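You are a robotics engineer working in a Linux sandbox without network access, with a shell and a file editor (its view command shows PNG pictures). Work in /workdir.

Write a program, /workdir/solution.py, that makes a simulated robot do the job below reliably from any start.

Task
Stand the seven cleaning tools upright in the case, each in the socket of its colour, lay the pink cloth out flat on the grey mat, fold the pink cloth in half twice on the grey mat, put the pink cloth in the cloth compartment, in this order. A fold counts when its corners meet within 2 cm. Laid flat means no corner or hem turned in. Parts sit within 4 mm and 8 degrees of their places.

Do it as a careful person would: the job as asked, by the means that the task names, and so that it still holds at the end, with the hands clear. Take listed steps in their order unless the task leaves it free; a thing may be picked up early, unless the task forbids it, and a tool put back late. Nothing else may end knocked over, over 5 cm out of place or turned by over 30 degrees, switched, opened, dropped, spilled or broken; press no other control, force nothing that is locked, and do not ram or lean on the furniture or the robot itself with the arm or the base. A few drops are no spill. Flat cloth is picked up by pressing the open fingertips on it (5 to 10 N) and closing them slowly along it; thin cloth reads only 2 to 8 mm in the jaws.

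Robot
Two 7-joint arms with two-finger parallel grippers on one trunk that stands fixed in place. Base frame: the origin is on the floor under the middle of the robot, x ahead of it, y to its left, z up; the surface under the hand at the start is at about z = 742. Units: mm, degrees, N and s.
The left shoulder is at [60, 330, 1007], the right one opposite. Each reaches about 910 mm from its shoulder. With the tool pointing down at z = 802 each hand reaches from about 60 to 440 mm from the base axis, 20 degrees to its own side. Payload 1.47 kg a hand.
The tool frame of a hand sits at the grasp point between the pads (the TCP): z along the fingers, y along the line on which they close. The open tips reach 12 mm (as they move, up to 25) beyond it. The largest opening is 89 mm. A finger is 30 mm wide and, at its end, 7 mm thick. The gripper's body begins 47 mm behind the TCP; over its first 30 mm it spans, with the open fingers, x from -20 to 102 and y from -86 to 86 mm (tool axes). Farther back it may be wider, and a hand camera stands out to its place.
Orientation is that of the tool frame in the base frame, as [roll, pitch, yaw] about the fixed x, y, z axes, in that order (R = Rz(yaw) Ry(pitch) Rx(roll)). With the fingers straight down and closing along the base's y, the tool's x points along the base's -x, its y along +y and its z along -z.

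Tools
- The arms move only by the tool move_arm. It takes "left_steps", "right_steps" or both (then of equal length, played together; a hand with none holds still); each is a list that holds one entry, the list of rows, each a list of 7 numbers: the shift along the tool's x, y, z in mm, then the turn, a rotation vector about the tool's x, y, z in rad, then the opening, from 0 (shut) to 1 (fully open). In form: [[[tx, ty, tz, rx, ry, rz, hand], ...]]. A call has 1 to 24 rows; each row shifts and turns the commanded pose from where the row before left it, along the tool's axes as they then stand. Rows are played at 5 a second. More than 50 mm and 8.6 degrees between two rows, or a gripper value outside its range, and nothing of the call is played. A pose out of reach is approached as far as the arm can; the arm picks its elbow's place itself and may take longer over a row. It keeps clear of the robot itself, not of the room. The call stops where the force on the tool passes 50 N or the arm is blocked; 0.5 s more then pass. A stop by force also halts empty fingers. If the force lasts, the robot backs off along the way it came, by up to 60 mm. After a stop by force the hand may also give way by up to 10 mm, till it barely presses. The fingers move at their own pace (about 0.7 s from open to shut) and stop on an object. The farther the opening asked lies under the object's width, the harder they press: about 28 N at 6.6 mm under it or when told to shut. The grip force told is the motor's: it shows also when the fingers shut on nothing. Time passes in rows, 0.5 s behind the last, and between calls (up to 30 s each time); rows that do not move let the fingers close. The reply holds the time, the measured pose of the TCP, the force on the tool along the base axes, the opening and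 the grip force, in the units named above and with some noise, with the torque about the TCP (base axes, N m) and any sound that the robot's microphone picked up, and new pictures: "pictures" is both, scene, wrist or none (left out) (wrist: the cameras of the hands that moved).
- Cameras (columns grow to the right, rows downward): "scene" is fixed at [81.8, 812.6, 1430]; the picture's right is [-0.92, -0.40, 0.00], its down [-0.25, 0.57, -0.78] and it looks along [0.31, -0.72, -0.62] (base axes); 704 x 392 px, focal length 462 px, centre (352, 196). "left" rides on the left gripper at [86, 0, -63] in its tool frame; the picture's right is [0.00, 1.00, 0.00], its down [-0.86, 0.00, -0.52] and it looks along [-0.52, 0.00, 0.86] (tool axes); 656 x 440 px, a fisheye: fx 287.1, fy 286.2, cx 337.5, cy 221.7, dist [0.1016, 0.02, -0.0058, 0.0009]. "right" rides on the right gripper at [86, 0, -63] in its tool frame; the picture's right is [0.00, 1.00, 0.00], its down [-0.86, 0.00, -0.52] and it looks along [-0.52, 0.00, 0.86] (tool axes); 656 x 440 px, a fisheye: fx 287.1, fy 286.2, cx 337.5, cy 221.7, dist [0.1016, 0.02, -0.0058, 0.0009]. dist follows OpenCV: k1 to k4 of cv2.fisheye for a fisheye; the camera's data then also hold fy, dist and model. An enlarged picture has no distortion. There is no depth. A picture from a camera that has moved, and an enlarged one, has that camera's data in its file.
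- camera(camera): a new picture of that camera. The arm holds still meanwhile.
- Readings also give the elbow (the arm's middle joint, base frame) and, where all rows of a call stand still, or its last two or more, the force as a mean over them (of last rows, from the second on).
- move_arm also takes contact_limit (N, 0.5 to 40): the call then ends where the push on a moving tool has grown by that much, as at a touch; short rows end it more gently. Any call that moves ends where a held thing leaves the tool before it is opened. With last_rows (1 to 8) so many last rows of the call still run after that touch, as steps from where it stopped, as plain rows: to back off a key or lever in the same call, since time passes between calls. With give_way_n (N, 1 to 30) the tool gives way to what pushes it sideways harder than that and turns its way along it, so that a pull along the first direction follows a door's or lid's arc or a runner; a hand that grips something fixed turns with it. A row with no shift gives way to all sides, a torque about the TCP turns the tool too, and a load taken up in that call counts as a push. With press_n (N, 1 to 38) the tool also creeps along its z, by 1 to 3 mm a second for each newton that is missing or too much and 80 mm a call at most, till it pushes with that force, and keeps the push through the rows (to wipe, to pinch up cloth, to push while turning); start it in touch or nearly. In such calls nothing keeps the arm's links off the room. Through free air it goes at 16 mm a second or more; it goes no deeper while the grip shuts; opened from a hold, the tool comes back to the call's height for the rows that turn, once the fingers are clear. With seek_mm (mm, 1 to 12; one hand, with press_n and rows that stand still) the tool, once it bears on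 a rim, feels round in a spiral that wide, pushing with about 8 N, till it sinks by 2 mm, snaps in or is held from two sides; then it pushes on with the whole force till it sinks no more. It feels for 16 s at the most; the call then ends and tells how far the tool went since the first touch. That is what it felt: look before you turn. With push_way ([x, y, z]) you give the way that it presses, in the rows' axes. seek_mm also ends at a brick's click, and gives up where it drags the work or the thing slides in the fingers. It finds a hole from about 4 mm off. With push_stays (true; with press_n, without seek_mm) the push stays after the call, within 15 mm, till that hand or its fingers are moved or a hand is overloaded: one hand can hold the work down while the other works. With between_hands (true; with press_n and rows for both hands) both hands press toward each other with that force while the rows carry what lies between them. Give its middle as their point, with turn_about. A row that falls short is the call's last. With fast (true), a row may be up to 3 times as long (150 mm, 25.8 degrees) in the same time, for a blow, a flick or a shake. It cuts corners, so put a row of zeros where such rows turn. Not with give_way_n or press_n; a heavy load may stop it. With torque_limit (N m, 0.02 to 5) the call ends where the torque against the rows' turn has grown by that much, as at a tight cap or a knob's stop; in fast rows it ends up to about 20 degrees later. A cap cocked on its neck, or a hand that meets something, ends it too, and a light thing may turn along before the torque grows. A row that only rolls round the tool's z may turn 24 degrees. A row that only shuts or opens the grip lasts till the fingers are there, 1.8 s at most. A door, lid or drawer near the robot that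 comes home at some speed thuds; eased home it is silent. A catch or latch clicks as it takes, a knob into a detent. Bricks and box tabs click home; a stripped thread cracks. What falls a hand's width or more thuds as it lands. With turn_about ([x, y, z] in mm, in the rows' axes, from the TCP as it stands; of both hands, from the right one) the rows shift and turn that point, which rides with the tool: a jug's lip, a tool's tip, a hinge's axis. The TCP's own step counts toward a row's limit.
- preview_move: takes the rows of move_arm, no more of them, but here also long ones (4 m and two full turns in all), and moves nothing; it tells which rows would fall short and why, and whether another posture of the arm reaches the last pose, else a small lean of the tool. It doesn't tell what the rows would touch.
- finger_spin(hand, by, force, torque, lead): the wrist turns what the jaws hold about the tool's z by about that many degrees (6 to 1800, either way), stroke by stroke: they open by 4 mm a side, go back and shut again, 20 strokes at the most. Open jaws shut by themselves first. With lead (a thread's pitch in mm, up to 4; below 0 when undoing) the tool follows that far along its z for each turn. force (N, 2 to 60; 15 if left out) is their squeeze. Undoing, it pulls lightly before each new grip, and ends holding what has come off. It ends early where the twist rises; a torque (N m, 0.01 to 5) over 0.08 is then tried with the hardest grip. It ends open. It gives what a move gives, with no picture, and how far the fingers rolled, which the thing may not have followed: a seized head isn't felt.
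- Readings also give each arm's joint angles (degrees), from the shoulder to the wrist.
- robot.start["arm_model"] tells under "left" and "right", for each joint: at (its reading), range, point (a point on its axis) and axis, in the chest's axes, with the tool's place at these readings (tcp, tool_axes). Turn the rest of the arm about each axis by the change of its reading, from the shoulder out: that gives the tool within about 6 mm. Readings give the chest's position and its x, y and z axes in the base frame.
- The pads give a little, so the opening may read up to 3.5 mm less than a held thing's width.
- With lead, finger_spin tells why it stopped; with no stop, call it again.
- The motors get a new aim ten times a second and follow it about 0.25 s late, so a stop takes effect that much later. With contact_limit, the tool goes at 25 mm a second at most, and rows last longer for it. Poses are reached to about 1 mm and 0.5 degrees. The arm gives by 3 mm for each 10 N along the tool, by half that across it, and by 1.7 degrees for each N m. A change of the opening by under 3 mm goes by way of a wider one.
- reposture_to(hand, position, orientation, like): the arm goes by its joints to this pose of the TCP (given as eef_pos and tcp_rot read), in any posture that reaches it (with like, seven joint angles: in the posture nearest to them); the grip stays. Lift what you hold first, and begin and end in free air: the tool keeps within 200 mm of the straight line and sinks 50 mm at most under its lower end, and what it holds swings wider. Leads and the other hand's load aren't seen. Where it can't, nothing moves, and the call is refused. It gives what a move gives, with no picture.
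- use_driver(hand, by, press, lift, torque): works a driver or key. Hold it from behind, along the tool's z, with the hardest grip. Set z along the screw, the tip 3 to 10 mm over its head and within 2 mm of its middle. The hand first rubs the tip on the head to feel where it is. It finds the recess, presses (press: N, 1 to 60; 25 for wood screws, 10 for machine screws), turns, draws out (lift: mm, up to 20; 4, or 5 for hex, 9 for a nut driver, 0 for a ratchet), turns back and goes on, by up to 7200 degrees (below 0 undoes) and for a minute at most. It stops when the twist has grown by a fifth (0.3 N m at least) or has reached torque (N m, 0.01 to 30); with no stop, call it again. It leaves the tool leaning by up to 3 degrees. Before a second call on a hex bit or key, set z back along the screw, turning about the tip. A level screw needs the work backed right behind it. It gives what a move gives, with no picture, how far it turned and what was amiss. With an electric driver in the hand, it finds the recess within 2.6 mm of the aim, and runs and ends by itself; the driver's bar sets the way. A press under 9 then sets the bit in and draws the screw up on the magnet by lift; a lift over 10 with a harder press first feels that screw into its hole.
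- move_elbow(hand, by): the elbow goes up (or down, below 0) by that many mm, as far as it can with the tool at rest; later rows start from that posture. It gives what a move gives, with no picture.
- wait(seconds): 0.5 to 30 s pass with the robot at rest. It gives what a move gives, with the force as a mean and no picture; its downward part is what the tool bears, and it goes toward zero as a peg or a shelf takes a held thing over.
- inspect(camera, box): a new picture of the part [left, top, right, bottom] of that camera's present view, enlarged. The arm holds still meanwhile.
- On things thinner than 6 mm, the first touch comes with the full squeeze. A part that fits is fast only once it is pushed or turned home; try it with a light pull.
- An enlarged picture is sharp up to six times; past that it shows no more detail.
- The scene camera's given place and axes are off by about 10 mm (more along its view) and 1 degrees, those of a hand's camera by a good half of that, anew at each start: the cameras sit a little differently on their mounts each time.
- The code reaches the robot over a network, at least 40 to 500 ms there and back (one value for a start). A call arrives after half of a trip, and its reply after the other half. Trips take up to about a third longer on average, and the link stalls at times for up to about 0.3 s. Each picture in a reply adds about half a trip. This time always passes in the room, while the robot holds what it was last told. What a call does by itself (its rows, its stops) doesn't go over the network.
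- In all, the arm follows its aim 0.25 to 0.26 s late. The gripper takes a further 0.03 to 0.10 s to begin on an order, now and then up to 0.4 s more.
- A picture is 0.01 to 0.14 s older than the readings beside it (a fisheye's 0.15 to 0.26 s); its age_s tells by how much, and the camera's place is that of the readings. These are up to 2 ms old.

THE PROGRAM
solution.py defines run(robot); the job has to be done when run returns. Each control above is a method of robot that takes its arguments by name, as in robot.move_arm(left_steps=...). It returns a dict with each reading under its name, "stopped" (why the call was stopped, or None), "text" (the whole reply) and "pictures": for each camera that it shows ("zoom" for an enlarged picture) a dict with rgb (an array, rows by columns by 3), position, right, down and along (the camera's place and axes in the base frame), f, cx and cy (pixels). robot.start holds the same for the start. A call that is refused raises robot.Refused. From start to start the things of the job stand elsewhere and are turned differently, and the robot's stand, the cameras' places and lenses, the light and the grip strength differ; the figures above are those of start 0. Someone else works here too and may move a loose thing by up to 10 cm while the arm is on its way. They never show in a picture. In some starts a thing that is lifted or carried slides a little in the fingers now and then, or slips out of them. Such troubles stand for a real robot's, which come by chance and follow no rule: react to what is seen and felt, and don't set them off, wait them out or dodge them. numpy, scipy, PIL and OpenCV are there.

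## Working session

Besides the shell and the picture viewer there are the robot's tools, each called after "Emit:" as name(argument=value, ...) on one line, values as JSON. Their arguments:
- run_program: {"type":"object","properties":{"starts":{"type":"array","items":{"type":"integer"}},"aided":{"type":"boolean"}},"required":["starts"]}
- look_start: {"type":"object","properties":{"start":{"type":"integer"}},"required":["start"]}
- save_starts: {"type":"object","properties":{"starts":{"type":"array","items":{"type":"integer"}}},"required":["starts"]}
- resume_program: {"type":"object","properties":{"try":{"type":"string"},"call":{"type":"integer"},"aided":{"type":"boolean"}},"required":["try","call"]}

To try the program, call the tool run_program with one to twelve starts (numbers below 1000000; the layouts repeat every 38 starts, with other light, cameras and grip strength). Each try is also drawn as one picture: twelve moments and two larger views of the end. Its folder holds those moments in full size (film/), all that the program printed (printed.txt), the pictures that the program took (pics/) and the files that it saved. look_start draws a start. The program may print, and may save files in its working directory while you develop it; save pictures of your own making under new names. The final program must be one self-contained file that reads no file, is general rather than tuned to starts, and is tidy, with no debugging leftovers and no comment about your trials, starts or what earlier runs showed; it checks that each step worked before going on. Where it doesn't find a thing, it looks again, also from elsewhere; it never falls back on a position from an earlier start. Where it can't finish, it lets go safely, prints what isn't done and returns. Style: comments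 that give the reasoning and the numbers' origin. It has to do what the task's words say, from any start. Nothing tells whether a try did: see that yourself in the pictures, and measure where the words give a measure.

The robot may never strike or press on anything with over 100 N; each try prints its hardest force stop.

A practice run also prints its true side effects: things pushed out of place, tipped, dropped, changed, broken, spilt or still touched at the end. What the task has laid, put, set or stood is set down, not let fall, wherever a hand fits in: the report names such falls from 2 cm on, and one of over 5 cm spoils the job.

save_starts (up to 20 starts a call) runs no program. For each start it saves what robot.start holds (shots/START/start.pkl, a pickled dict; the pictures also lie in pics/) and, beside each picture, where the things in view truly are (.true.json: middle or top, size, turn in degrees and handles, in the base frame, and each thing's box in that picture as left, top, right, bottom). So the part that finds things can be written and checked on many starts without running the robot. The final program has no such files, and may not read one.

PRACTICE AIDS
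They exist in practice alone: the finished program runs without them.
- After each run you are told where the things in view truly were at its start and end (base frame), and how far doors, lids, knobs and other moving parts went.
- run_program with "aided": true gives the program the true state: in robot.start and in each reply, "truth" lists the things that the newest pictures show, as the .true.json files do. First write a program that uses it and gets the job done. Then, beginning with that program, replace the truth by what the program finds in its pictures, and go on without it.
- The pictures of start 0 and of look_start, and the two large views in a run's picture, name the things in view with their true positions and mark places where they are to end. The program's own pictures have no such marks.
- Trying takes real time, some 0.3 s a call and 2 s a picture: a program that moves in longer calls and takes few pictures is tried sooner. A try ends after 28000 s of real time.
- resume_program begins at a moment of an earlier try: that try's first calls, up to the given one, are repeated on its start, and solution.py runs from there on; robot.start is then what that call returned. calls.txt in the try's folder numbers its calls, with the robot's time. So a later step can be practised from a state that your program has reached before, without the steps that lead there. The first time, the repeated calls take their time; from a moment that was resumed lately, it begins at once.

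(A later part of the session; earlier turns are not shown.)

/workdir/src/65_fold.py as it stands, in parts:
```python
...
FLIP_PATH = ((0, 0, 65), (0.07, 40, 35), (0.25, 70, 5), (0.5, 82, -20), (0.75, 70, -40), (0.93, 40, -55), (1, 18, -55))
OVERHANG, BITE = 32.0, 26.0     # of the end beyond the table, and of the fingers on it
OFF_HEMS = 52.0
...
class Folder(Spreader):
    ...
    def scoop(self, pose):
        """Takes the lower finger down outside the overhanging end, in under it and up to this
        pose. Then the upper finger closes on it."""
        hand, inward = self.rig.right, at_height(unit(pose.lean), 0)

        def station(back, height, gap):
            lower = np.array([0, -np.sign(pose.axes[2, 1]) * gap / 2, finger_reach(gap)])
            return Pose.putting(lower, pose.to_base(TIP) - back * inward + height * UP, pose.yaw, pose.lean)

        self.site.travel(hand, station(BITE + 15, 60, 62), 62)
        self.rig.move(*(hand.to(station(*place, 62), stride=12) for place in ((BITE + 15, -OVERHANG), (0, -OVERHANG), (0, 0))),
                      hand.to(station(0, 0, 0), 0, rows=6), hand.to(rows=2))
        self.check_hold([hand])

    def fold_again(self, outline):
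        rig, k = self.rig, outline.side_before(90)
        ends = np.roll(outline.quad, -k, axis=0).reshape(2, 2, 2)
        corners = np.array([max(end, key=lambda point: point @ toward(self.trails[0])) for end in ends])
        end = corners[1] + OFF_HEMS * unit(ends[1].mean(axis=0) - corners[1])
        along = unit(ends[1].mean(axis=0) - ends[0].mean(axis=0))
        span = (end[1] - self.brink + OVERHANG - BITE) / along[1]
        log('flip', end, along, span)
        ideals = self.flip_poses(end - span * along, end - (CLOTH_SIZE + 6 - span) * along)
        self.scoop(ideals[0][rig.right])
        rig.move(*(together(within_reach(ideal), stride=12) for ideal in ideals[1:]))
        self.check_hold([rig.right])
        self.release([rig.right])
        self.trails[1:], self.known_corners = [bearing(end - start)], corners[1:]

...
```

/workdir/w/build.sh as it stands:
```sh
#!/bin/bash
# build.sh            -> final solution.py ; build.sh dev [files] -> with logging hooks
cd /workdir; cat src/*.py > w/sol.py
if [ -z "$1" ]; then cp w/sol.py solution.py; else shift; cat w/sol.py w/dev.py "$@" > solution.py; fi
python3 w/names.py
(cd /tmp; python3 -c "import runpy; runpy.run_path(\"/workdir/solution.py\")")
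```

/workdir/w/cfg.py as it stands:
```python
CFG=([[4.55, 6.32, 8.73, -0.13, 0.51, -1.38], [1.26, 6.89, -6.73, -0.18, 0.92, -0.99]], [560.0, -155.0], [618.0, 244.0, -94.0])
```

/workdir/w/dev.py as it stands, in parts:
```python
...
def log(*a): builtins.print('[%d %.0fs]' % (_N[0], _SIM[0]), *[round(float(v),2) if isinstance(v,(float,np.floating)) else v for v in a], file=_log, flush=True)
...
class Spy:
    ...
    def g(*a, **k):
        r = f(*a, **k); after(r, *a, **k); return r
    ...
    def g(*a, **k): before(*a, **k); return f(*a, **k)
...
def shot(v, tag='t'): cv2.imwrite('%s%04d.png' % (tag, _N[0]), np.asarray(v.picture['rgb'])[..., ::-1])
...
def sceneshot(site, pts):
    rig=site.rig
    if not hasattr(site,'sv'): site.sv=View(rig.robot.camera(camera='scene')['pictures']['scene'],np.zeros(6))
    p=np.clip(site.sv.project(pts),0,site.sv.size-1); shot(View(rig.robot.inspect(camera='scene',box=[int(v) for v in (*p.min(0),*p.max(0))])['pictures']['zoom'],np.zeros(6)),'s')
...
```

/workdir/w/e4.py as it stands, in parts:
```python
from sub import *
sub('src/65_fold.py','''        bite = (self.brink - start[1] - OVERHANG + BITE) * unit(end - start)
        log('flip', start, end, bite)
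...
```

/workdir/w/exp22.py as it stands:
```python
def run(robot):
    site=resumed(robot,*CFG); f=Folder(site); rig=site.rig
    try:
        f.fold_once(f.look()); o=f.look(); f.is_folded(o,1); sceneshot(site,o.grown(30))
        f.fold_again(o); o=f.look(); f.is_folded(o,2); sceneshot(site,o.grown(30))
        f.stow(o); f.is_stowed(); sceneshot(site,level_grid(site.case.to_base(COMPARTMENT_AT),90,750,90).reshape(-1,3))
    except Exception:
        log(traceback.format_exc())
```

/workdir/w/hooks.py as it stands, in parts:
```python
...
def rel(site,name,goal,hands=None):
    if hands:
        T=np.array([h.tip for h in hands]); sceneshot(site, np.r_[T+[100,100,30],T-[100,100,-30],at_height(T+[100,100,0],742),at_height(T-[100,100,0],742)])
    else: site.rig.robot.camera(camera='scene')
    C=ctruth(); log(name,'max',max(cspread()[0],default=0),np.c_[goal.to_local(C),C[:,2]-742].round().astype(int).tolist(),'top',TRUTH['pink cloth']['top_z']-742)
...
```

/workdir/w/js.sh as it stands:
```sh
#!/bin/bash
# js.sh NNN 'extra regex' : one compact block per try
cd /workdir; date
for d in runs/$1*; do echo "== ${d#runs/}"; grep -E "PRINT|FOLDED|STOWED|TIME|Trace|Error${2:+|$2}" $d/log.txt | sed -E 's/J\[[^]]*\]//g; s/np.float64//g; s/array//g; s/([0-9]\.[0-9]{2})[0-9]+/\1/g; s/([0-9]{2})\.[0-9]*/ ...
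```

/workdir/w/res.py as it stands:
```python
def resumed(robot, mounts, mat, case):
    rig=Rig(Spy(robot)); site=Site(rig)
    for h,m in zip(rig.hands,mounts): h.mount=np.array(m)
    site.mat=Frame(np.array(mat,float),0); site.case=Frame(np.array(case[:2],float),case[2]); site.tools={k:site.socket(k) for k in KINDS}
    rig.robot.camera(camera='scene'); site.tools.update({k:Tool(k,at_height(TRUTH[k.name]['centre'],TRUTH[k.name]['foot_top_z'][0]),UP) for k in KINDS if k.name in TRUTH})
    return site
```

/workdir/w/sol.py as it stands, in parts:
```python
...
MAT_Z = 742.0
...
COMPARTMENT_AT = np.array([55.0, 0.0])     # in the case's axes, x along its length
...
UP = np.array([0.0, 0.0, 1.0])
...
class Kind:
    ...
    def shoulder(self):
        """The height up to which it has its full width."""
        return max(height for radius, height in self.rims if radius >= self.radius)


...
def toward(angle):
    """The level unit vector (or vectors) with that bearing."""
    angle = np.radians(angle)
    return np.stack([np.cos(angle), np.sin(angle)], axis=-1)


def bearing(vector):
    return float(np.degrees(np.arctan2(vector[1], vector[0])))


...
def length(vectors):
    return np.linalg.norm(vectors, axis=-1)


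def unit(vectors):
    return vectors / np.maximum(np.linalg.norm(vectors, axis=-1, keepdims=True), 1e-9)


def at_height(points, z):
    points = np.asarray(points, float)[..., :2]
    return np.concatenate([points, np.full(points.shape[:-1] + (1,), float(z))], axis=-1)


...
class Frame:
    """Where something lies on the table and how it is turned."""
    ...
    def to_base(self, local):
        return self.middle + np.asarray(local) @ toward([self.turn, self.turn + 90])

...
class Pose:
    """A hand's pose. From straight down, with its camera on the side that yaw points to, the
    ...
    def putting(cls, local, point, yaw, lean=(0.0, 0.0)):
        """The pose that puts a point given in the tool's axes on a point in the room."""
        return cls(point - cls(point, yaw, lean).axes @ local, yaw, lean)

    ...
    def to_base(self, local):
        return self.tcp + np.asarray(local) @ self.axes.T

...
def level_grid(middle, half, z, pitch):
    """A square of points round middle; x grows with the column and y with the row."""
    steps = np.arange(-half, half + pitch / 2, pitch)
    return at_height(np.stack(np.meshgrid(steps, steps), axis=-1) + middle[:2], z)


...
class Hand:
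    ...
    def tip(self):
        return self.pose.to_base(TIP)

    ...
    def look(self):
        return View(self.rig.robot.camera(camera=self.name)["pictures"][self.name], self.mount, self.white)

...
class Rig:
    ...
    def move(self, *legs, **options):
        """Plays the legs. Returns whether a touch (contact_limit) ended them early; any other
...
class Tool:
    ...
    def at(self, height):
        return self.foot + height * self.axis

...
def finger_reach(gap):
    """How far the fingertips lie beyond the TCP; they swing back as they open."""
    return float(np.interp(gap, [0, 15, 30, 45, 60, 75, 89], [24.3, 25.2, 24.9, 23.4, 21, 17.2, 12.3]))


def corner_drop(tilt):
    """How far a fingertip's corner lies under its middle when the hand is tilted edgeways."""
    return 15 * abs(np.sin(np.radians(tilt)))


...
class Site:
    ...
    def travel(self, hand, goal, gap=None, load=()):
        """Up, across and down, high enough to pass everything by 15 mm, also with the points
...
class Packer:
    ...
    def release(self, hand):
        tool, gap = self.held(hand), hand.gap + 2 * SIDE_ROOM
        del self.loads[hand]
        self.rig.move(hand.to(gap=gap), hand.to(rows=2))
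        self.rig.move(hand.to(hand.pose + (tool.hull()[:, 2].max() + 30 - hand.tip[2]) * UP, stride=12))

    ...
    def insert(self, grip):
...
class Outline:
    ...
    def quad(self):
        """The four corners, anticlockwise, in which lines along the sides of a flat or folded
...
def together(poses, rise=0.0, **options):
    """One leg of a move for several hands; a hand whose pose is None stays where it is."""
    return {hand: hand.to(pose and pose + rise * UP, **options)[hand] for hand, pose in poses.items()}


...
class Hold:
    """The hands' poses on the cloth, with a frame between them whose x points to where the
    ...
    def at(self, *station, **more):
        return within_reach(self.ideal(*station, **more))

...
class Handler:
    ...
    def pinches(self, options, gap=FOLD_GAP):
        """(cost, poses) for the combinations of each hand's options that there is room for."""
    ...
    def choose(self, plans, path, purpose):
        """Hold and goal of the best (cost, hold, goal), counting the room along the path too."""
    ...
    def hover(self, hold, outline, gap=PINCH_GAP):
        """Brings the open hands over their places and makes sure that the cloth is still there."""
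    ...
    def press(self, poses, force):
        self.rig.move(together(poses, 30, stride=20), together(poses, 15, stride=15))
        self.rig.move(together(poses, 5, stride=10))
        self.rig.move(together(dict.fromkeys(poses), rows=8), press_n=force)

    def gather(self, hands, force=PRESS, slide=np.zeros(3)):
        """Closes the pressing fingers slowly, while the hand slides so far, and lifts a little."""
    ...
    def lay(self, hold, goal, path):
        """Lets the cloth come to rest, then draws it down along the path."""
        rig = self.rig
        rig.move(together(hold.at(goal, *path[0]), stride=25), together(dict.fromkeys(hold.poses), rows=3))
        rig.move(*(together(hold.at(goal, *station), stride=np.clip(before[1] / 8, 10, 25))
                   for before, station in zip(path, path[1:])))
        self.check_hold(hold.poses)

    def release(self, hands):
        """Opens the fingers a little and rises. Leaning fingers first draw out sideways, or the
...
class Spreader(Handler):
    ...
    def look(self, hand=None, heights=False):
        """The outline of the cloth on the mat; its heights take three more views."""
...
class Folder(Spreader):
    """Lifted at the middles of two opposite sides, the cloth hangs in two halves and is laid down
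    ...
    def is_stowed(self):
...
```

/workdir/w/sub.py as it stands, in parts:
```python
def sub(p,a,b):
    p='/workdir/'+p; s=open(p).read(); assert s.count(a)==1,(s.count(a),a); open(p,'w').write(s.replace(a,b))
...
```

```bash
cd /workdir; cat src/20_rig.py src/35_site.py src/70_run.py
```

```text
# ------------------------------------------------------------------------------------------
# The robot
# ------------------------------------------------------------------------------------------
OPEN = 89.0
STRIDE = 48.0       # mm and degrees per row, just under the limits of move_arm
SWING = 8.3
ROWS_PER_CALL = 24
TIP = np.array([0.0, 0.0, 25.0])    # between the fingertips of a hand opened by up to 40 mm
# From the arm model: the last bend lies 247 mm behind the TCP and 76 mm off the tool's axis,
# and gets at most 649 mm from the shoulder. Near that end the arm is slow, so less is used.
WRIST_BACK, WRIST_ASIDE, ARM_LENGTH = 247.0, 76.0, 636.0
UPPER_ARM, FOREARM, ARM_FOLDED = 297.0, 352.0, 200.0
NEAREST = 250.0         # the hand meets its own arm when it comes much nearer to the shoulder
WRIST_TURN = 160.0      # the last joint turns 175 degrees either way; the elbow's swing uses some
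EASY_POSTURE = [-20, -27, 0, 130, 0, 75, 0]     # elbow up, wrist mid-range


class Hand:
    """One arm with its gripper and camera."""

    def __init__(self, rig, name, side):
        self.rig, self.name, self.side = rig, name, side
        self.shoulder = np.array([60.0, 330.0 * side, 1007.0])
        self.asked_gap = OPEN
        self.mount, self.white = np.zeros(6), np.ones(3)
        view = View(rig.robot.start["pictures"][name], self.mount)
        self.camera_at = self.pose.to_local(view.position)
        self.camera_axes = view.axes @ self.pose.axes

    def reading(self, name):
        return self.rig.reply[f"{self.name}_{name}"]

    @property
    def gap(self):
        return self.reading("finger_gap")

    @property
    def pose(self):
        tcp = np.array(self.reading("eef_pos"), float)
        axes = Rotation.from_euler("xyz", self.reading("tcp_rot"), degrees=True).as_matrix()
        # The last joint tells how far the wrist is wound up from the arm's own direction.
        wound = self.heading(tcp) + self.side * self.reading("joint angles")[6]
        return Pose.with_axes(tcp, axes, wound)

    @property
    def tip(self):
        return self.pose.to_base(TIP)

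    @property
    def rest_pose(self):
        """High, near and on its own side: out of the other hand's way and view."""
        return Pose(np.array([360.0, 500.0 * self.side, 1030.0]), 25.0 * self.side)

    def heading(self, point):
        return bearing(point[:2] - self.shoulder[:2])

    def reaches(self, pose, spare=0.0):
        back = pose.to_local(self.shoulder) + WRIST_BACK * UP
        span = np.hypot(back[2], length(back[:2]) - WRIST_ASIDE)
        wound = abs(wrap(pose.yaw - self.heading(pose.tcp)))
        # With the hand in line with the forearm the wrist would have to flip, so keep it bent.
        # The raised elbow makes the forearm up to 62 degrees steeper than the arm as a whole.
        bend = (np.degrees(np.arctan2(length(back[:2]) - WRIST_ASIDE, -back[2]))
                - np.interp(span, [200, 400, 600, 650], [62, 55, 28, 10]))
        clear = length((pose.to_base(-120 * UP) - self.shoulder)[:2]) >= NEAREST
        return ARM_FOLDED <= span <= ARM_LENGTH - spare and wound <= WRIST_TURN and bend >= 12 and clear

    def to(self, pose=None, gap=None, stride=STRIDE, rows=1):
        """One leg of a move. Those of the two hands are played together when joined by |."""
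        return {self: (pose, gap, stride, rows)}

    def tip_pose(self, point, yaw, lean=(0.0, 0.0)):
        """The fingertips at point, with a lean as near to this one as the arm allows."""
        for extra in sorted(range(-45, 91, 3), key=abs):
            pose = Pose.putting(TIP, point, yaw, lean + extra * toward(self.heading(point)))
            if self.reaches(pose):
                return pose
        raise Setback(f"the {self.name} hand can't reach {np.round(point)}")

    def raised(self, pose, by):
        """That pose higher up, leaning out further if the arm needs it."""
        return self.tip_pose(pose.to_base(TIP) + by * UP, pose.yaw, pose.lean)

    def view_pose(self, target, distance, slant=0.0, twist=0.0, above=14.0, aside=0.0):
        """A pose whose camera sees target from that distance, from slant degrees off the
        vertical on the shoulder's side (or as near to that as the arm gets) and aside to the right.
        The target shows above the picture's middle, since the fingers fill the lower part."""
        heading = self.heading(target)
        sight = np.array([0, -np.sin(np.radians(above)), np.cos(np.radians(above))]) @ self.camera_axes
        upright = Pose(target, heading + twist).axes @ sight
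        own_lean = np.degrees(np.arccos(-upright[2])) * unit(upright[:2])
        for further, angle in itertools.product((0, 50, 100, 150, 200),
                                                sorted(range(-36, 57, 4), key=lambda a: abs(a - slant))):
            pose = Pose.putting(self.camera_at + (distance + further) * sight, target, heading + twist,
                                angle * toward(heading) + aside * toward(heading + 90) - own_lean)
            if self.reaches(pose, spare=10):
                return pose
        raise Setback(f"the {self.name} hand can't get a view of {np.round(target)}")

    def look(self):
        return View(self.rig.robot.camera(camera=self.name)["pictures"][self.name], self.mount, self.white)

    def look_closely(self, points):
        """An enlarged picture that takes in these points, as far as they are in view."""
        pose = self.pose
        right, down, along = self.camera_axes @ pose.axes.T
        whole = View(dict(self.rig.robot.start["pictures"][self.name], right=right, down=down,
                          along=along, position=pose.to_base(self.camera_at)), self.mount)
        pixels = whole.project(points).reshape(-1, 2)
        low = np.clip(pixels.min(axis=0) - 4, 0, whole.size - 40)
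        high = np.clip(pixels.max(axis=0) + 4, low + 39, whole.size - 1)
        reply = self.rig.robot.inspect(camera=self.name, box=[int(v) for v in (*low, *high)])
        return View(reply["pictures"]["zoom"], self.mount, self.white)


class Rig:
    """Turns poses into the robot's rows and keeps its latest readings."""

    def __init__(self, robot):
        self.robot = robot
        self.reply = robot.start
        self.left, self.right = self.hands = Hand(self, "left", 1), Hand(self, "right", -1)

    def other(self, hand):
        return self.right if hand is self.left else self.left

    def _rows(self, legs):
        """Rows for each hand that takes part, and the pose that each row ends in."""
        hands = [hand for hand in self.hands if any(hand in leg for leg in legs)]
        states = {hand: [np.r_[hand.pose.tcp, hand.pose.yaw, hand.pose.lean, hand.asked_gap]]
                  for hand in hands}
        for leg in legs:
            ends = {hand: states[hand][-1].copy() for hand in hands}
            count = 1
            for hand, (pose, gap, stride, rows) in leg.items():
                if pose is not None:
                    ends[hand][:6] = *pose.tcp, wrap(pose.yaw, hand.heading(pose.tcp)), *pose.lean
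                if gap is not None:
                    ends[hand][6] = gap
                change = ends[hand] - states[hand][-1]
                count = max(count, rows, length(change[:3]) / stride,
                            (abs(change[3]) + length(change[4:6])) / SWING)
            for hand in hands:
                states[hand] += list(np.linspace(states[hand][-1], ends[hand], int(np.ceil(count)) + 1)[1:])
        rows, poses = {}, {}
        for hand in hands:
            path = [Pose(state[:3], state[3], state[4:6]) for state in states[hand]]
            rows[hand] = [np.r_[a.to_local(b.tcp), Rotation.from_matrix(a.axes.T @ b.axes).as_rotvec(),
                                np.clip(state[6] / OPEN, 0, 1)].round(6).tolist()
                          for a, b, state in zip(path, path[1:], states[hand][1:])]
            poses[hand] = path[1:]
        return rows, poses

    def _raise_elbows(self, legs):
        """Move by move an elbow sags outward. Reaching out from there would wind the shoulder
        up to its stop, so the elbow is raised before a long move."""
        for hand in self.hands:
            goals = [leg[hand][0] for leg in legs if hand in leg and leg[hand][0]]
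            lift, roll = np.radians(hand.reading("joint angles")[1:3])
            sag = np.degrees(np.arcsin(abs(np.sin(lift) * np.sin(roll))))
            wound_up = lift < 0 and np.cos(roll) < 0
            if sag > 20 and not wound_up and any(length(goal.tcp - hand.pose.tcp) > 100 for goal in goals):
                self.reply = self.robot.move_elbow(hand=hand.name, by=200)

    def move(self, *legs, **options):
        """Plays the legs. Returns whether a touch (contact_limit) ended them early; any other
        early end is a Setback."""
        if not options:
            self._raise_elbows(legs)
        rows, poses = self._rows(legs)
        count = len(next(iter(rows.values())))
        # Rows go on from the commanded pose, which a loaded arm misses by up to 1 mm per N.
        leeway = {hand: 15 + length(np.array(hand.reading("force"))) for hand in rows}
        for first in range(0, count, ROWS_PER_CALL):
            last = min(first + ROWS_PER_CALL, count)
            steps = {f"{hand.name}_steps": [rows[hand][first:last]] for hand in rows}
            self.reply = self.robot.move_arm(**steps, **options)
            stopped = self.reply["stopped"]
            if stopped and ("as much as was asked" in stopped or "seek_mm" in options):
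                return True
            if stopped:
                raise (Slipped if "left the tool" in stopped else Setback)(stopped)
            for hand in rows:
                # A row out of reach ends a call without a stop. Pressing moves the hand too.
                if "press_n" not in options and length(hand.pose.tcp - poses[hand][last - 1].tcp) > leeway[hand]:
                    raise FellShort(f"the {hand.name} arm fell short")
                hand.asked_gap = rows[hand][last - 1][6] * OPEN
        return False

    def settle(self):
        """The arm lags by 0.25 s and a picture is as old again, so wait before measuring."""
        self.reply = self.robot.wait(seconds=0.5)

    def rest(self, hand):
        """Takes an empty hand up and aside, and undoes any twist that its arm has gathered."""
        pose = hand.rest_pose
        if hand.pose.tcp[2] < 940:
            with suppress(FellShort):       # the other arm may be overhead
                self.move(hand.to(hand.raised(hand.pose, 950 - hand.pose.tcp[2])))
        twist = np.abs(np.subtract(hand.reading("joint angles"), EASY_POSTURE))[[0, 2, 4, 6]]
        if np.any(twist > [120, 90, 70, 130]):
            angles = Rotation.from_matrix(pose.axes).as_euler("xyz", degrees=True)
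            self.reply = self.robot.reposture_to(hand=hand.name, position=pose.tcp.tolist(),
                                                 orientation=angles.tolist(), like=EASY_POSTURE)
        if length(hand.pose.tcp - pose.tcp) > 20 or hand.asked_gap < OPEN - 1:
            self.move(hand.to(pose, OPEN))


# ------------------------------------------------------------------------------------------
# What stands where, and how much room a hand has among it
# ------------------------------------------------------------------------------------------
def finger_reach(gap):
    """How far the fingertips lie beyond the TCP; they swing back as they open."""
    return float(np.interp(gap, [0, 15, 30, 45, 60, 75, 89], [24.3, 25.2, 24.9, 23.4, 21, 17.2, 12.3]))


def corner_drop(tilt):
    """How far a fingertip's corner lies under its middle when the hand is tilted edgeways."""
    return 15 * abs(np.sin(np.radians(tilt)))


@lru_cache
def hand_points(hand, gap):
    """Points on the outside of the hand, in the tool's axes, from boxes round its parts."""
    pad, end, knuckle = gap / 2, finger_reach(gap), 52 + 0.38 * gap
    finger = [(-15, 15, pad, pad + 7, end - 15, end), (-15, 15, pad, pad + 13, end - 52, end - 15),
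              (-9, 9, pad, pad + 23, end - 52, end - 28), (-10, 10, pad, (pad + 23 + knuckle) / 2, end - 60, end - 45),
              (-10, 10, pad, knuckle, end - 85, end - 58)]
    boxes = [(box, 5) for box in finger] + [((a, b, -d, -c, e, f), 5) for a, b, c, d, e, f in finger]
    x, y, z = hand.camera_at
    boxes += [((-27, 27, -52, 52, -90, -47), 9), ((-56, 45, -50, 50, -290, -75), 20),
              ((x - 14, x + 28, y - 15, y + 15, z - 34, z + 10), 9), ((30, x, -6, 6, -115, z - 15), 12)]
    points = []
    for box, pitch in boxes:
        low, high = np.array(box[::2], float), np.array(box[1::2], float)
        lines = [np.linspace(a, b, int((b - a) / pitch) + 2) for a, b in zip(low, high)]
        solid = np.stack(np.meshgrid(*lines), axis=-1).reshape(-1, 3)
        points.append(solid[np.any((solid == low) | (solid == high), axis=1)])
    return np.concatenate(points)


class Site:
    """The latest knowledge of the table."""

    def __init__(self, rig):
        self.rig = rig
        self.case = self.mat = None
        self.tools = {}

    def socket(self, kind):
        """The tool as it is to stand."""
        return Tool(kind, at_height(self.case.to_base(kind.socket), CASE_FLOOR), UP)

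    def packed(self, kind):
        tool = self.tools.get(kind)
        return tool is not None and tool.upright and length(tool.foot - self.socket(kind).foot) < 4

    def on_table(self, points, margin=0.0):
        local = self.mat.to_local(points)
        return np.all((local > TABLE_FROM_MAT[0] + margin) & (local < TABLE_FROM_MAT[1] - margin), axis=-1)

    def ground(self, points):
        """The height of what a thing would rest on at these places."""
        def within(local, size):
            return np.all(np.abs(local) < size / 2, axis=-1)

        in_case = self.case.to_local(points)
        return np.select([within(in_case - COMPARTMENT_AT, COMPARTMENT_SIZE), within(in_case, CASE_SIZE),
                          within(self.mat.to_local(points), MAT_SIZE)], [CASE_FLOOR, CASE_TOP, MAT_Z], TABLE_Z)

    def case_distance(self, points):
        local = self.case.to_local(points)
        hollow = np.abs(local - COMPARTMENT_AT).max(axis=1) - COMPARTMENT_SIZE / 2
        solid = outside(*(np.abs(local) - CASE_SIZE / 2).T, points[:, 2] - CASE_TOP)
        return np.maximum(solid, np.minimum(-hollow, points[:, 2] - CASE_FLOOR))

    def fixed_clearance(self, points):
        """The least distance of these points from the table, the wall and the case."""
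        wall = TABLE_FROM_MAT[1, 0] - self.mat.to_local(points)[:, 0].max()
        return min(points[:, 2].min() - TABLE_Z, wall, self.case_distance(points).min())

    def tool_clearance(self, points, ignore=None):
        return min((tool.distance(points).min() for tool in self.tools.values() if tool.kind is not ignore),
                   default=np.inf)

    def clearance(self, points):
        return min(self.fixed_clearance(points), self.tool_clearance(points))

    def travel(self, hand, goal, gap=None, load=()):
        """Up, across and down, high enough to pass everything by 15 mm, also with the points
        of a load. The way across curves round the shoulder, where the arm can't go."""
        start = hand.pose
        points = np.concatenate([hand_points(hand, max(hand.gap, gap or 0)), start.to_local(np.reshape(load, (-1, 3)))])
        for height in min(start.tcp[2], goal.tcp[2]) + np.arange(0, 190, 10):
            ends = [[hand.heading(pose.tcp), length((pose.tcp - hand.shoulder)[:2]), max(pose.tcp[2], height),
                     wrap(pose.yaw, hand.heading(pose.tcp)), *pose.lean] for pose in (start, goal)]
            path = [Pose(at_height(hand.shoulder[:2] + radius * toward(heading), z), yaw, np.array(lean))
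                    for heading, radius, z, yaw, *lean in np.linspace(*ends, 31)]
            if all(self.clearance(pose.to_base(points)) > 15 for pose in path):
                break
        self.rig.move(hand.to(path[0], stride=25))
        self.rig.move(*(hand.to(pose, gap) for pose in path[10::10]), hand.to(goal, stride=30))

    def look_down(self, hand, place, distance=400, slant=0):
        self.rig.move(hand.to(hand.view_pose(at_height(place, TABLE_Z), distance, slant), OPEN))
        self.rig.settle()
        return hand.look()

    def search(self, hand, spot, name):
        """Looks at the table from one place after another on this hand's side."""
        for x, y in ((540, 220), (680, 300), (440, 150), (600, 60), (600, 450)):
            view = self.look_down(hand, (x, 80 + y * hand.side))
            found = spot(view)
            if found:
                return found
        raise Setback(f"the {name} was not found")

    def balance_white(self, hand):
        """The table round the case is neutral, so its colour is that of the light and camera."""
        view = hand.look()
        points = at_height(self.case.middle + 230 * toward(np.arange(0, 360, 2)), TABLE_Z)
        colours = np.stack([view.sample(channel, points) for channel in cv2.split(view.picture["rgb"])], axis=1)
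        colours = colours[view.shows(points) & (colours.max(axis=1) < 250)].astype(float)
        if len(colours) > 10:
            light = colours[colours.min(axis=1) >= np.median(colours.min(axis=1))]
            hand.white = np.clip(np.median(light / light.mean(axis=1, keepdims=True), axis=0), 0.85, 1.15)

    def calibrate(self, hand, views, doubt):
        """The given camera poses are off by more than the sockets' play. Seen from several
        sides and distances, the rings fix both the camera's true mount and the case."""
        sightings = []
        for distance, slant, twist in views:
            field = socket_field(self.case)
            self.rig.move(hand.to(hand.view_pose(field.mean(axis=0), distance, slant, twist, above=8)))
            self.rig.settle()
            if not sightings:
                self.balance_white(hand)
            view = hand.look_closely(field)
            rings = ring_middles(view, self.case)
            if len(rings) >= 3:
                sightings.append((view.picture, list(rings), view.project(at_height(list(rings.values()), CASE_TOP))))
        if len(sightings) < len(views) - 1:
            raise Setback("the rings were not seen well enough to calibrate")
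        mount, case, errors = fit_mount(sightings, self.case, doubt)
        if errors.max() > 2:
            raise Setback("the views of the rings disagree")
        hand.mount = mount
        return case

    def survey(self):
        """Finds case and mat, and calibrates both cameras."""
        rig, left, right = self.rig, self.rig.left, self.rig.right
        rig.rest(right)
        rig.rest(left)
        self.case = self.search(left, spot_case, "case")
        self.case = self.calibrate(left, ((380, 0, 0), (280, 0, 90), (220, -20, 0), (280, 0, -90), (330, 20, -20)), 30)
        rig.rest(left)
        self.calibrate(right, ((440, 15, 0), (400, 15, 70), (340, 0, 0), (400, 15, -70)), 1)
        self.mat = self.search(right, spot_mat, "mat")
        rig.rest(right)
        return True

    def follow_case(self, view):
        """Updates the case from the rings in a picture; tells whether they were about there."""
        rings = ring_middles(view, self.case)
        while rings:
            local, seen = np.array([kind.socket for kind in rings], float), np.array(list(rings.values()))
            # One or two rings can only confirm the case's place and trim it a little.
            shift = np.clip((seen - self.case.to_base(local)).mean(axis=0), -3, 3)
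            case = fit_frame(local, seen) if len(rings) > 2 else Frame(self.case.middle + shift, self.case.turn)
            errors = length(case.to_base(local) - seen)
            if errors.max() < 0.8:
                packed = [kind for kind in KINDS if self.packed(kind)]
                self.case = case
                self.tools.update({kind: self.socket(kind) for kind in packed})
                return True
            del rings[list(rings)[np.argmax(errors)]]
        return False

    def spot_tool(self, kind, views, least=0.35):
        """The tool as it best explains these pictures: packed, standing or lying. Or None."""
        matches = [colour_match(view.rgb, kind) for view in views]

        def best_two(scores):
            """A true place looks right from two sides, even if it is hidden from others."""
            return np.tensordot([0.4, 0.6], np.sort(scores, axis=0)[-2:], 1)

        def rated(foot, axis, lowest=0.0):
            foot, axis = (array.reshape(-1, 3) for array in np.broadcast_arrays(foot, axis))
            if not len(foot):
                return 0, None
            scores = best_two([Tool(kind, foot, axis).likeness(*seen, lowest) for seen in zip(views, matches)])
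            return scores.max(), Tool(kind, foot[np.argmax(scores)], axis[np.argmax(scores)])

        def coloured(points):
            return points[best_two([view.sample(match, points) for view, match in zip(views, matches)]) > 0.5]

        places = level_grid(self.mat.to_base(TABLE_FROM_MAT.mean(axis=0)), 480, 0, 3.0).reshape(-1, 3)
        places = places[self.on_table(places, -30)]
        places[:, 2] = self.ground(places)
        level = at_height(toward(np.arange(0, 360, 12)), 0)
        low = 0.35 * kind.body      # under the label's white letters
        packed = rated(self.socket(kind).foot + level_grid(np.zeros(2), 2, 0, 2.0), UP, CASE_TOP - CASE_FLOOR)
        standing = rated(coloured(places + low * UP) - low * UP, UP)
        lying = rated(coloured(places + kind.radius * UP)[:, None] - low * level, level)
        # The more freedom a guess has, the better it has to fit.
        score, tool = max((1.5 * packed[0], self.socket(kind)), standing, (lying[0] - 0.1, lying[1]),
                          key=lambda entry: entry[0])
        return tool if score > least else None

    def find_tools(self):
        """Looks the table over until all the tools are found, from more places if need be."""
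        hand, views = self.rig.left, []
        self.rig.rest(self.rig.right)
        self.rig.rest(hand)
        for places in (((-20, 580), (-90, 430), (-20, 280), (-90, 130)), ((60, -40), (160, 250), (160, 500))):
            views += [self.look_down(hand, self.mat.to_base(place), slant=-12) for place in places]
            if not self.follow_case(min(views, key=lambda view: length(view.position[:2] - self.case.middle))):
                self.case = self.search(hand, spot_case, "case")
            found = {kind: self.spot_tool(kind, views) for kind in KINDS}
            self.tools = {kind: tool for kind, tool in found.items() if tool}
            if all(found.values()):
                return

    def check_neighbours(self, view, tool):
        """Makes sure that no other tool has been put near this one since the table was seen."""
        for kind, known in self.tools.items():
            if kind is not tool.kind and not self.packed(kind) and length(known.foot - tool.foot) < 220:
                seen = self.spot_tool(kind, [view, view], 0.7)
                if seen and seen.upright and length(seen.foot - known.foot) > 20 and refit_tool(view, seen):
                    raise Setback(f"the {kind.name} has been moved")


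# ------------------------------------------------------------------------------------------
# The job
# ------------------------------------------------------------------------------------------
def run(robot):
    troubles = Setback, robot.Refused

    def make_safe(let_go):
        for _ in range(3):
            try:
                return let_go()
            except troubles as trouble:
                print(f"While letting go: {trouble}")

    def persist(step, let_go, tries):
        """Repeats a step, each time from a new look, till it tells that its work is done."""
        for _ in range(tries):
            try:
                if step():
                    return True
            except troubles as trouble:
                print(f"Setback: {trouble}")
                make_safe(let_go)
        return False

    site = Site(Rig(robot))
    packer, folder = Packer(site), Folder(site)
    packed = persist(site.survey, packer.let_go, 3) and persist(packer.step, packer.let_go, 14)
    stowed = packed and persist(folder.step, folder.let_go, 24)
    # The cloth has been carried past the tools, so they get a last look.
    packed = persist(packer.step, packer.let_go, 4) if stowed else packed
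    make_safe(packer.let_go)

    undone = [f"stand the {kind.name} in its socket" for kind in KINDS if not (packed or site.packed(kind))]
    if not stowed:
        undone += ["lay the cloth out flat and fold it", "fold it a second time", "put it in its compartment"][len(folder.trails):]
    print("Not done: " + "; ".join(undone) if undone else "The kit is packed.")
```

```bash
cd /workdir; python3 - <<'E'
import sys; sys.path.insert(0,'w')
from sub import *
p='src/65_fold.py'
sub(p,'OVERHANG, BITE = 32.0, 26.0 ','OVERHANG, BITE = 22.0, 19.0 ')
sub(p,'[bearing(end - start)]','[bearing(along)]')
sub(p,'((BITE + 15, -OVERHANG), (0, -OVERHANG), (0, 0))','((BITE + 15, -30), (0, -30), (0, 0))')
E
w/build.sh dev w/cfg.py w/res.py w/hooks.py w/exp22.py
```

```text
(no output)
```

Emit:
resume_program(try="034_start7", call=138, aided=true)

```text
start 7: the program ran to its end; ended at 444 s after 83 calls; force stops 0; side effects: none; picture: runs/072_start7/film.png
truly, at the start (base frame, mm): black kit case middle [618.0, 244.0, 755.0], turned -94.0 degrees; blue screen spray middle [405.0, 447.0, 788.0], turned 42.0 degrees; red air duster middle [441.0, 161.0, 792.0], turned -107.0 degrees; purple dropper bottle middle [427.0, 94.0, 779.0], turned -81.0 degrees; yellow keyboard brush middle [385.0, 283.0, 783.0], turned -88.0 degrees; green gel pot middle [462.0, 235.0, 768.0], turned 141.0 degrees; orange swab tube middle [383.0, 205.0, 782.0], turned 174.0 degrees; teal lens pen middle [472.0, 94.0, 778.0], turned 41.0 degrees; pink cloth middle [587.0, -113.0, 760.0], its own corners [[494.0, -69.0, 757.0], [564.0, -99.0, 743.0], [570.0, -166.0, 765.0], [652.0, -12.0, 743.0]], 32% lying open; grey mat top [560.0, -155.0, 742.0], turned -90.0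 degrees; cloth compartment top [615.0, 189.0, 746.0], turned -94.0 degrees
truly, at the end (base frame, mm): black kit case middle [618.0, 244.0, 755.0], turned -94.0 degrees; blue screen spray middle [405.0, 447.0, 788.0], turned 42.0 degrees; red air duster middle [441.0, 161.0, 792.0], turned -107.0 degrees; purple dropper bottle middle [427.0, 94.0, 779.0], turned -81.0 degrees; yellow keyboard brush middle [385.0, 283.0, 783.0], turned -88.0 degrees; green gel pot middle [462.0, 235.0, 768.0], turned 141.0 degrees; orange swab tube middle [383.0, 205.0, 782.0], turned 174.0 degrees; teal lens pen middle [472.0, 94.0, 778.0], turned 41.0 degrees; pink cloth middle [612.0, 198.0, 751.0], its own corners [[561.0, 127.0, 750.0], [534.0, 157.0, 747.0], [531.0, 144.0, 747.0], [545.0, 135.0, 751.0]], 26% lying open; grey mat top [560.0, -155.0, 742.0], turned -90.0 degrees; cloth compartment top [615.0, 189.0, 746.0], turned -94.0 degrees
truly, parts that move: light switch rocker turns from -7 (shut) to 7 (open) degrees: 7 at the start, 7 to 7 on the way, 7 at the end
```

```bash
cd /workdir; W=200 w/js.sh 072 'max|pinched|ed\?|\] (f[lo]|stow)|^ |Setback|Fell|STOW'; python3 w/mont.py 3 600 runs/072_start7/[st]0*.png
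```

```text
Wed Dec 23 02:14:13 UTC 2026
== 072_start7
[8] fold [-52 -76] 180 1 [12,12] 15
[19] pinched l 4.7 corner [-24 -105 13]
[19] pinched r 3.2 corner [27 -103 19]
[25] ONCE max 1 [[110,136,1],[109,-137,1],[108,-138,2],[111,137,2]] top 26
[32] ONCE max 6 [[107,134,-13],[112,-137,1],[111,-137,2],[109,138,-8]] top 27
[36] FOLDED max 8 [[-161,-208,-14],[-163,61,1],[-162,61,2],[-163,-213,-8]] top 14
[43] folded? 1 [127 272 125 273] [8.2 1.5 0.5 4.5]
[45] flip [443 -93] [-0 1] 256
[49] scooped 2.4 max 3 [[-160,-218,6],[-163,61,1],[-165,59,2],[-163,-218,7]] top 17
[56] FOLDED max 11 [[-165,57,12],[-163,61,1],[-164,60,2],[-167,60,8]] top 21
[60] folded? 2 [127 139 129 140] [1.7 1.1 3.2 0.1]
[61] stow 89 -184 [(0.0)]
[71] pinched l 3.1 corner [-60 -92 12]
[75] hang max 68 [[200,58,65],[153,34,21],[156,37,18],[182,55,44]] top 177
[82] stowed? [151 128 144 153] [13 5.1 1.6 10] [85 78]
[82] STOWED True ([13,17,17,24,34,40],[8,5,5,9]) [[66,-49],[38,-78],[51,-80],[59,-65]]
```

View /workdir/w/a.png

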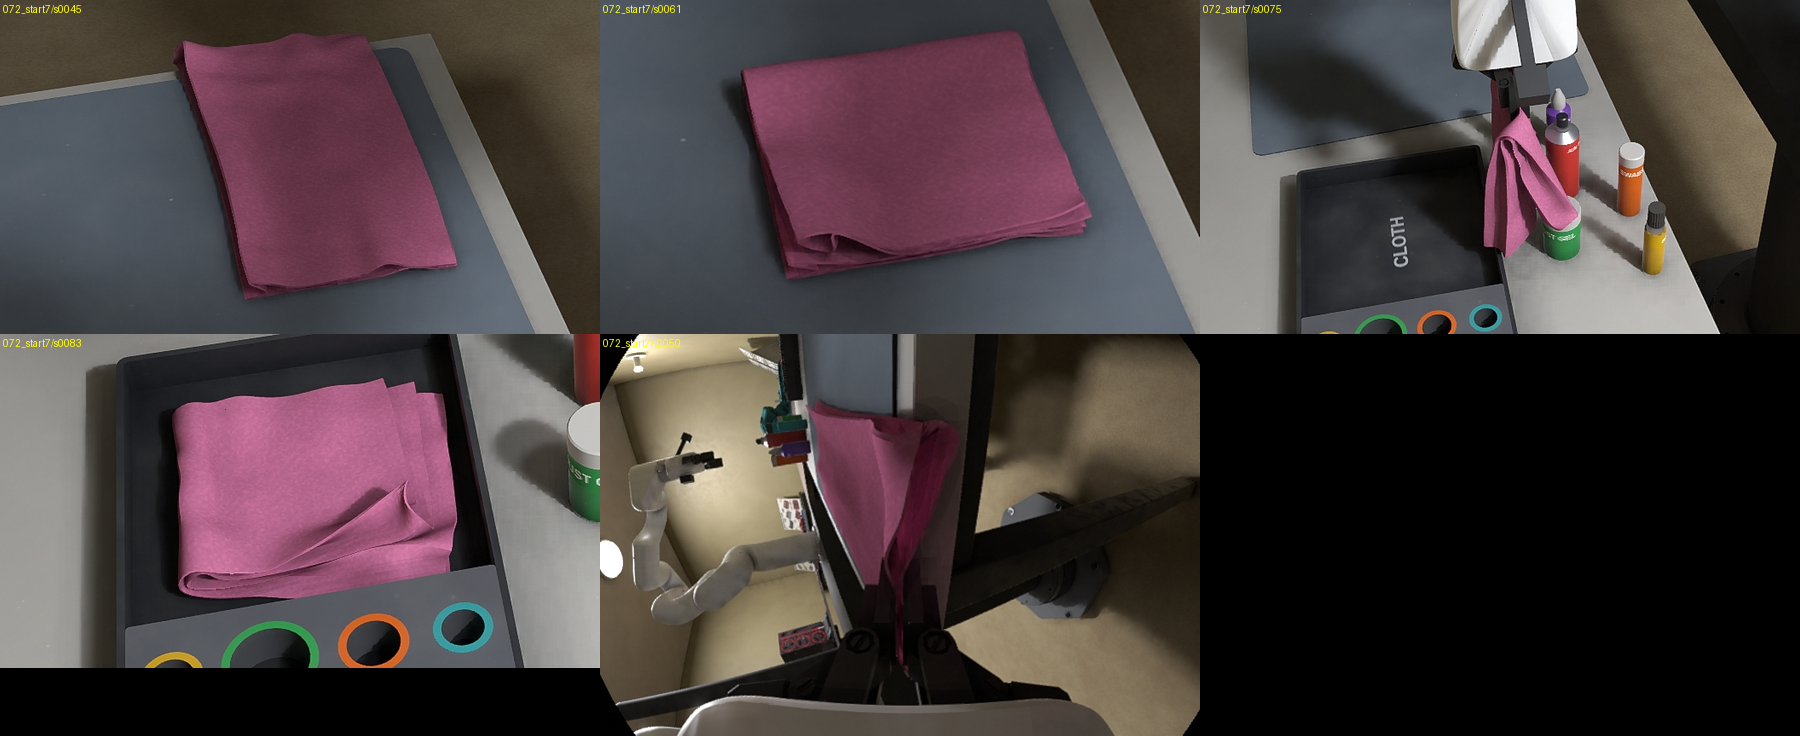

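```bash
cd /workdir
cat > w/exp23.py <<'E'
def run(robot):
    site=resumed(robot,*CFG); f=Folder(site); rig=site.rig; hand=rig.left
    try:
        o=f.look(); f.trails=[180,90]
        way=toward(135)*(1 if FREE else -1)
        k=int(np.argmax(o.quad@way)); corner=Frame(o.quad[k],bearing(unit(o.quad[k-1]-o.quad[k])+unit(o.quad[k-3]-o.quad[k])))
        frame=Frame(corner.to_base((D,0)),corner.turn)
        options=[(0,Pose.putting(finger_reach(GAP)*UP,at_height(frame.middle,MAT_Z+corner_drop(TILT)),frame.turn+a,TILT*toward(frame.turn))) for a in (0,180)]
        middle=site.case.to_base(COMPARTMENT_AT)
        goals=[Frame(middle-(92-D)*toward(t),t) for t in site.case.turn+np.array([-45,45])]
        plans=[(c+length(g.middle-hand.shoulder[:2])/200,Hold(frame,p),g) for c,p in f.pinches({hand:options},GAP) for g in goals]
        hold,goal=f.choose(plans,PATH,'x'); log('stow',frame.turn,goal.turn)
        f.press(f.hover(hold,o,GAP),8); rel(site,'pressed',frame)
        f.gather([hand],8); rel(site,'lifted',frame,[hand]); shot(hand.look())
        rig.move(together(hold.at(hold.frame, 35, 90), stride=20), together(hold.at(hold.frame, 90, 190), stride=20))
        load = level_grid(hand.tip, 60, hand.tip[2] - 175, 20)
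        site.travel(hand, hold.at(goal, *PATH[0])[hand], load=load)
        rel(site,'hang',goal,[hand])
        f.lay(hold,goal,PATH); rel(site,'laid',goal,[hand])
        f.release([hand])
        f.is_stowed(); sceneshot(site,level_grid(site.case.to_base(COMPARTMENT_AT),90,750,90).reshape(-1,3))
    except Exception:
        log(traceback.format_exc())
FREE,D,GAP,TILT=True,12,66,0
PATH=((175,200,0),(170,172,0),(135,130,0),(80,75,0),(25,28,0),(0,10,0))
E
w/build.sh dev w/cfg.py w/res.py w/hooks.py w/exp23.py; sed -n 190,202p runs/072_start7/calls.txt | cut -c1-120
```

```text
190 383.8 s move_arm
191 386.1 s move_arm
192 388.9 s move_arm
193 390.6 s move_arm
194 391.0 s camera
195 394.1 s move_arm
196 395.4 s wait
197 395.8 s camera
198 396.6 s inspect
199 397.4 s inspect
200 400.2 s move_arm
201 401.4 s move_arm
202 406.2 s move_arm
```

Emit:
resume_program(try="072_start7", call=196, aided=true)

```text
start 7: the program ran to its end; ended at 455 s after 35 calls; force stops 0; side effects: none; picture: runs/073_start7/film.png
truly, at the start (base frame, mm): black kit case middle [618.0, 244.0, 755.0], turned -94.0 degrees; blue screen spray middle [405.0, 447.0, 788.0], turned 42.0 degrees; red air duster middle [441.0, 161.0, 792.0], turned -107.0 degrees; purple dropper bottle middle [427.0, 94.0, 779.0], turned -81.0 degrees; yellow keyboard brush middle [385.0, 283.0, 783.0], turned -88.0 degrees; green gel pot middle [462.0, 235.0, 768.0], turned 141.0 degrees; orange swab tube middle [383.0, 205.0, 782.0], turned 174.0 degrees; teal lens pen middle [472.0, 94.0, 778.0], turned 41.0 degrees; pink cloth middle [587.0, -113.0, 760.0], its own corners [[494.0, -69.0, 757.0], [564.0, -99.0, 743.0], [570.0, -166.0, 765.0], [652.0, -12.0, 743.0]],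 32% lying open; grey mat top [560.0, -155.0, 742.0], turned -90.0 degrees; cloth compartment top [615.0, 189.0, 746.0], turned -94.0 degrees
truly, at the end (base frame, mm): black kit case middle [618.0, 244.0, 755.0], turned -94.0 degrees; blue screen spray middle [405.0, 447.0, 788.0], turned 42.0 degrees; red air duster middle [441.0, 161.0, 792.0], turned -107.0 degrees; purple dropper bottle middle [427.0, 94.0, 779.0], turned -81.0 degrees; yellow keyboard brush middle [385.0, 283.0, 783.0], turned -88.0 degrees; green gel pot middle [462.0, 235.0, 768.0], turned 141.0 degrees; orange swab tube middle [383.0, 205.0, 782.0], turned 174.0 degrees; teal lens pen middle [472.0, 94.0, 778.0], turned 41.0 degrees; pink cloth middle [618.0, 189.0, 755.0], its own corners [[561.0, 253.0, 764.0], [560.0, 259.0, 747.0], [559.0, 256.0, 749.0], [560.0, 257.0, 764.0]], 22% lying open; grey mat top [560.0, -155.0, 742.0], turned -90.0 degrees; cloth compartment top [615.0, 189.0, 746.0], turned -94.0 degrees
truly, parts that move: light switch rocker turns from -7 (shut) to 7 (open) degrees: 7 at the start, 7 to 7 on the way, 7 at the end
```

```bash
cd /workdir; W=200 w/js.sh 073 'max|pinched|ed\?|\] (f[lo]|stow)|^ |Setback|Fell|STOW'; python3 w/mont.py 3 600 runs/073_start7/[st]0*.png
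```

```text
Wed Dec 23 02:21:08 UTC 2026
== 073_start7
[8] stow -44 -49
[17] pressed max 11 [[-5,1,12],[-7,5,1],[-7,3,2],[-9,1,8]] top 21
[19] pinched l 3.8 corner [-3.2 -1.4 -6]
[21] lifted max 14 [[2,1,43],[-4,1,31],[-3,2,30],[0,2,44]] top 57
[26] hang max 15 [[178,0,216],[172,-1,204],[173,1,203],[176,1,218]] top 229
[29] laid max 15 [[1,-2,23],[-5,-2,11],[-4,0,9],[-1,0,24]] top 38
[34] stowed? [130 137 124 135] [3.5 4.2 3.8 2.5] [74 74]
[34] STOWED True ([3,4,15,15,17,18],[22,5,7,22]) [[-60,-57],[-66,-59],[-63,-60],[-64,-59]]
```

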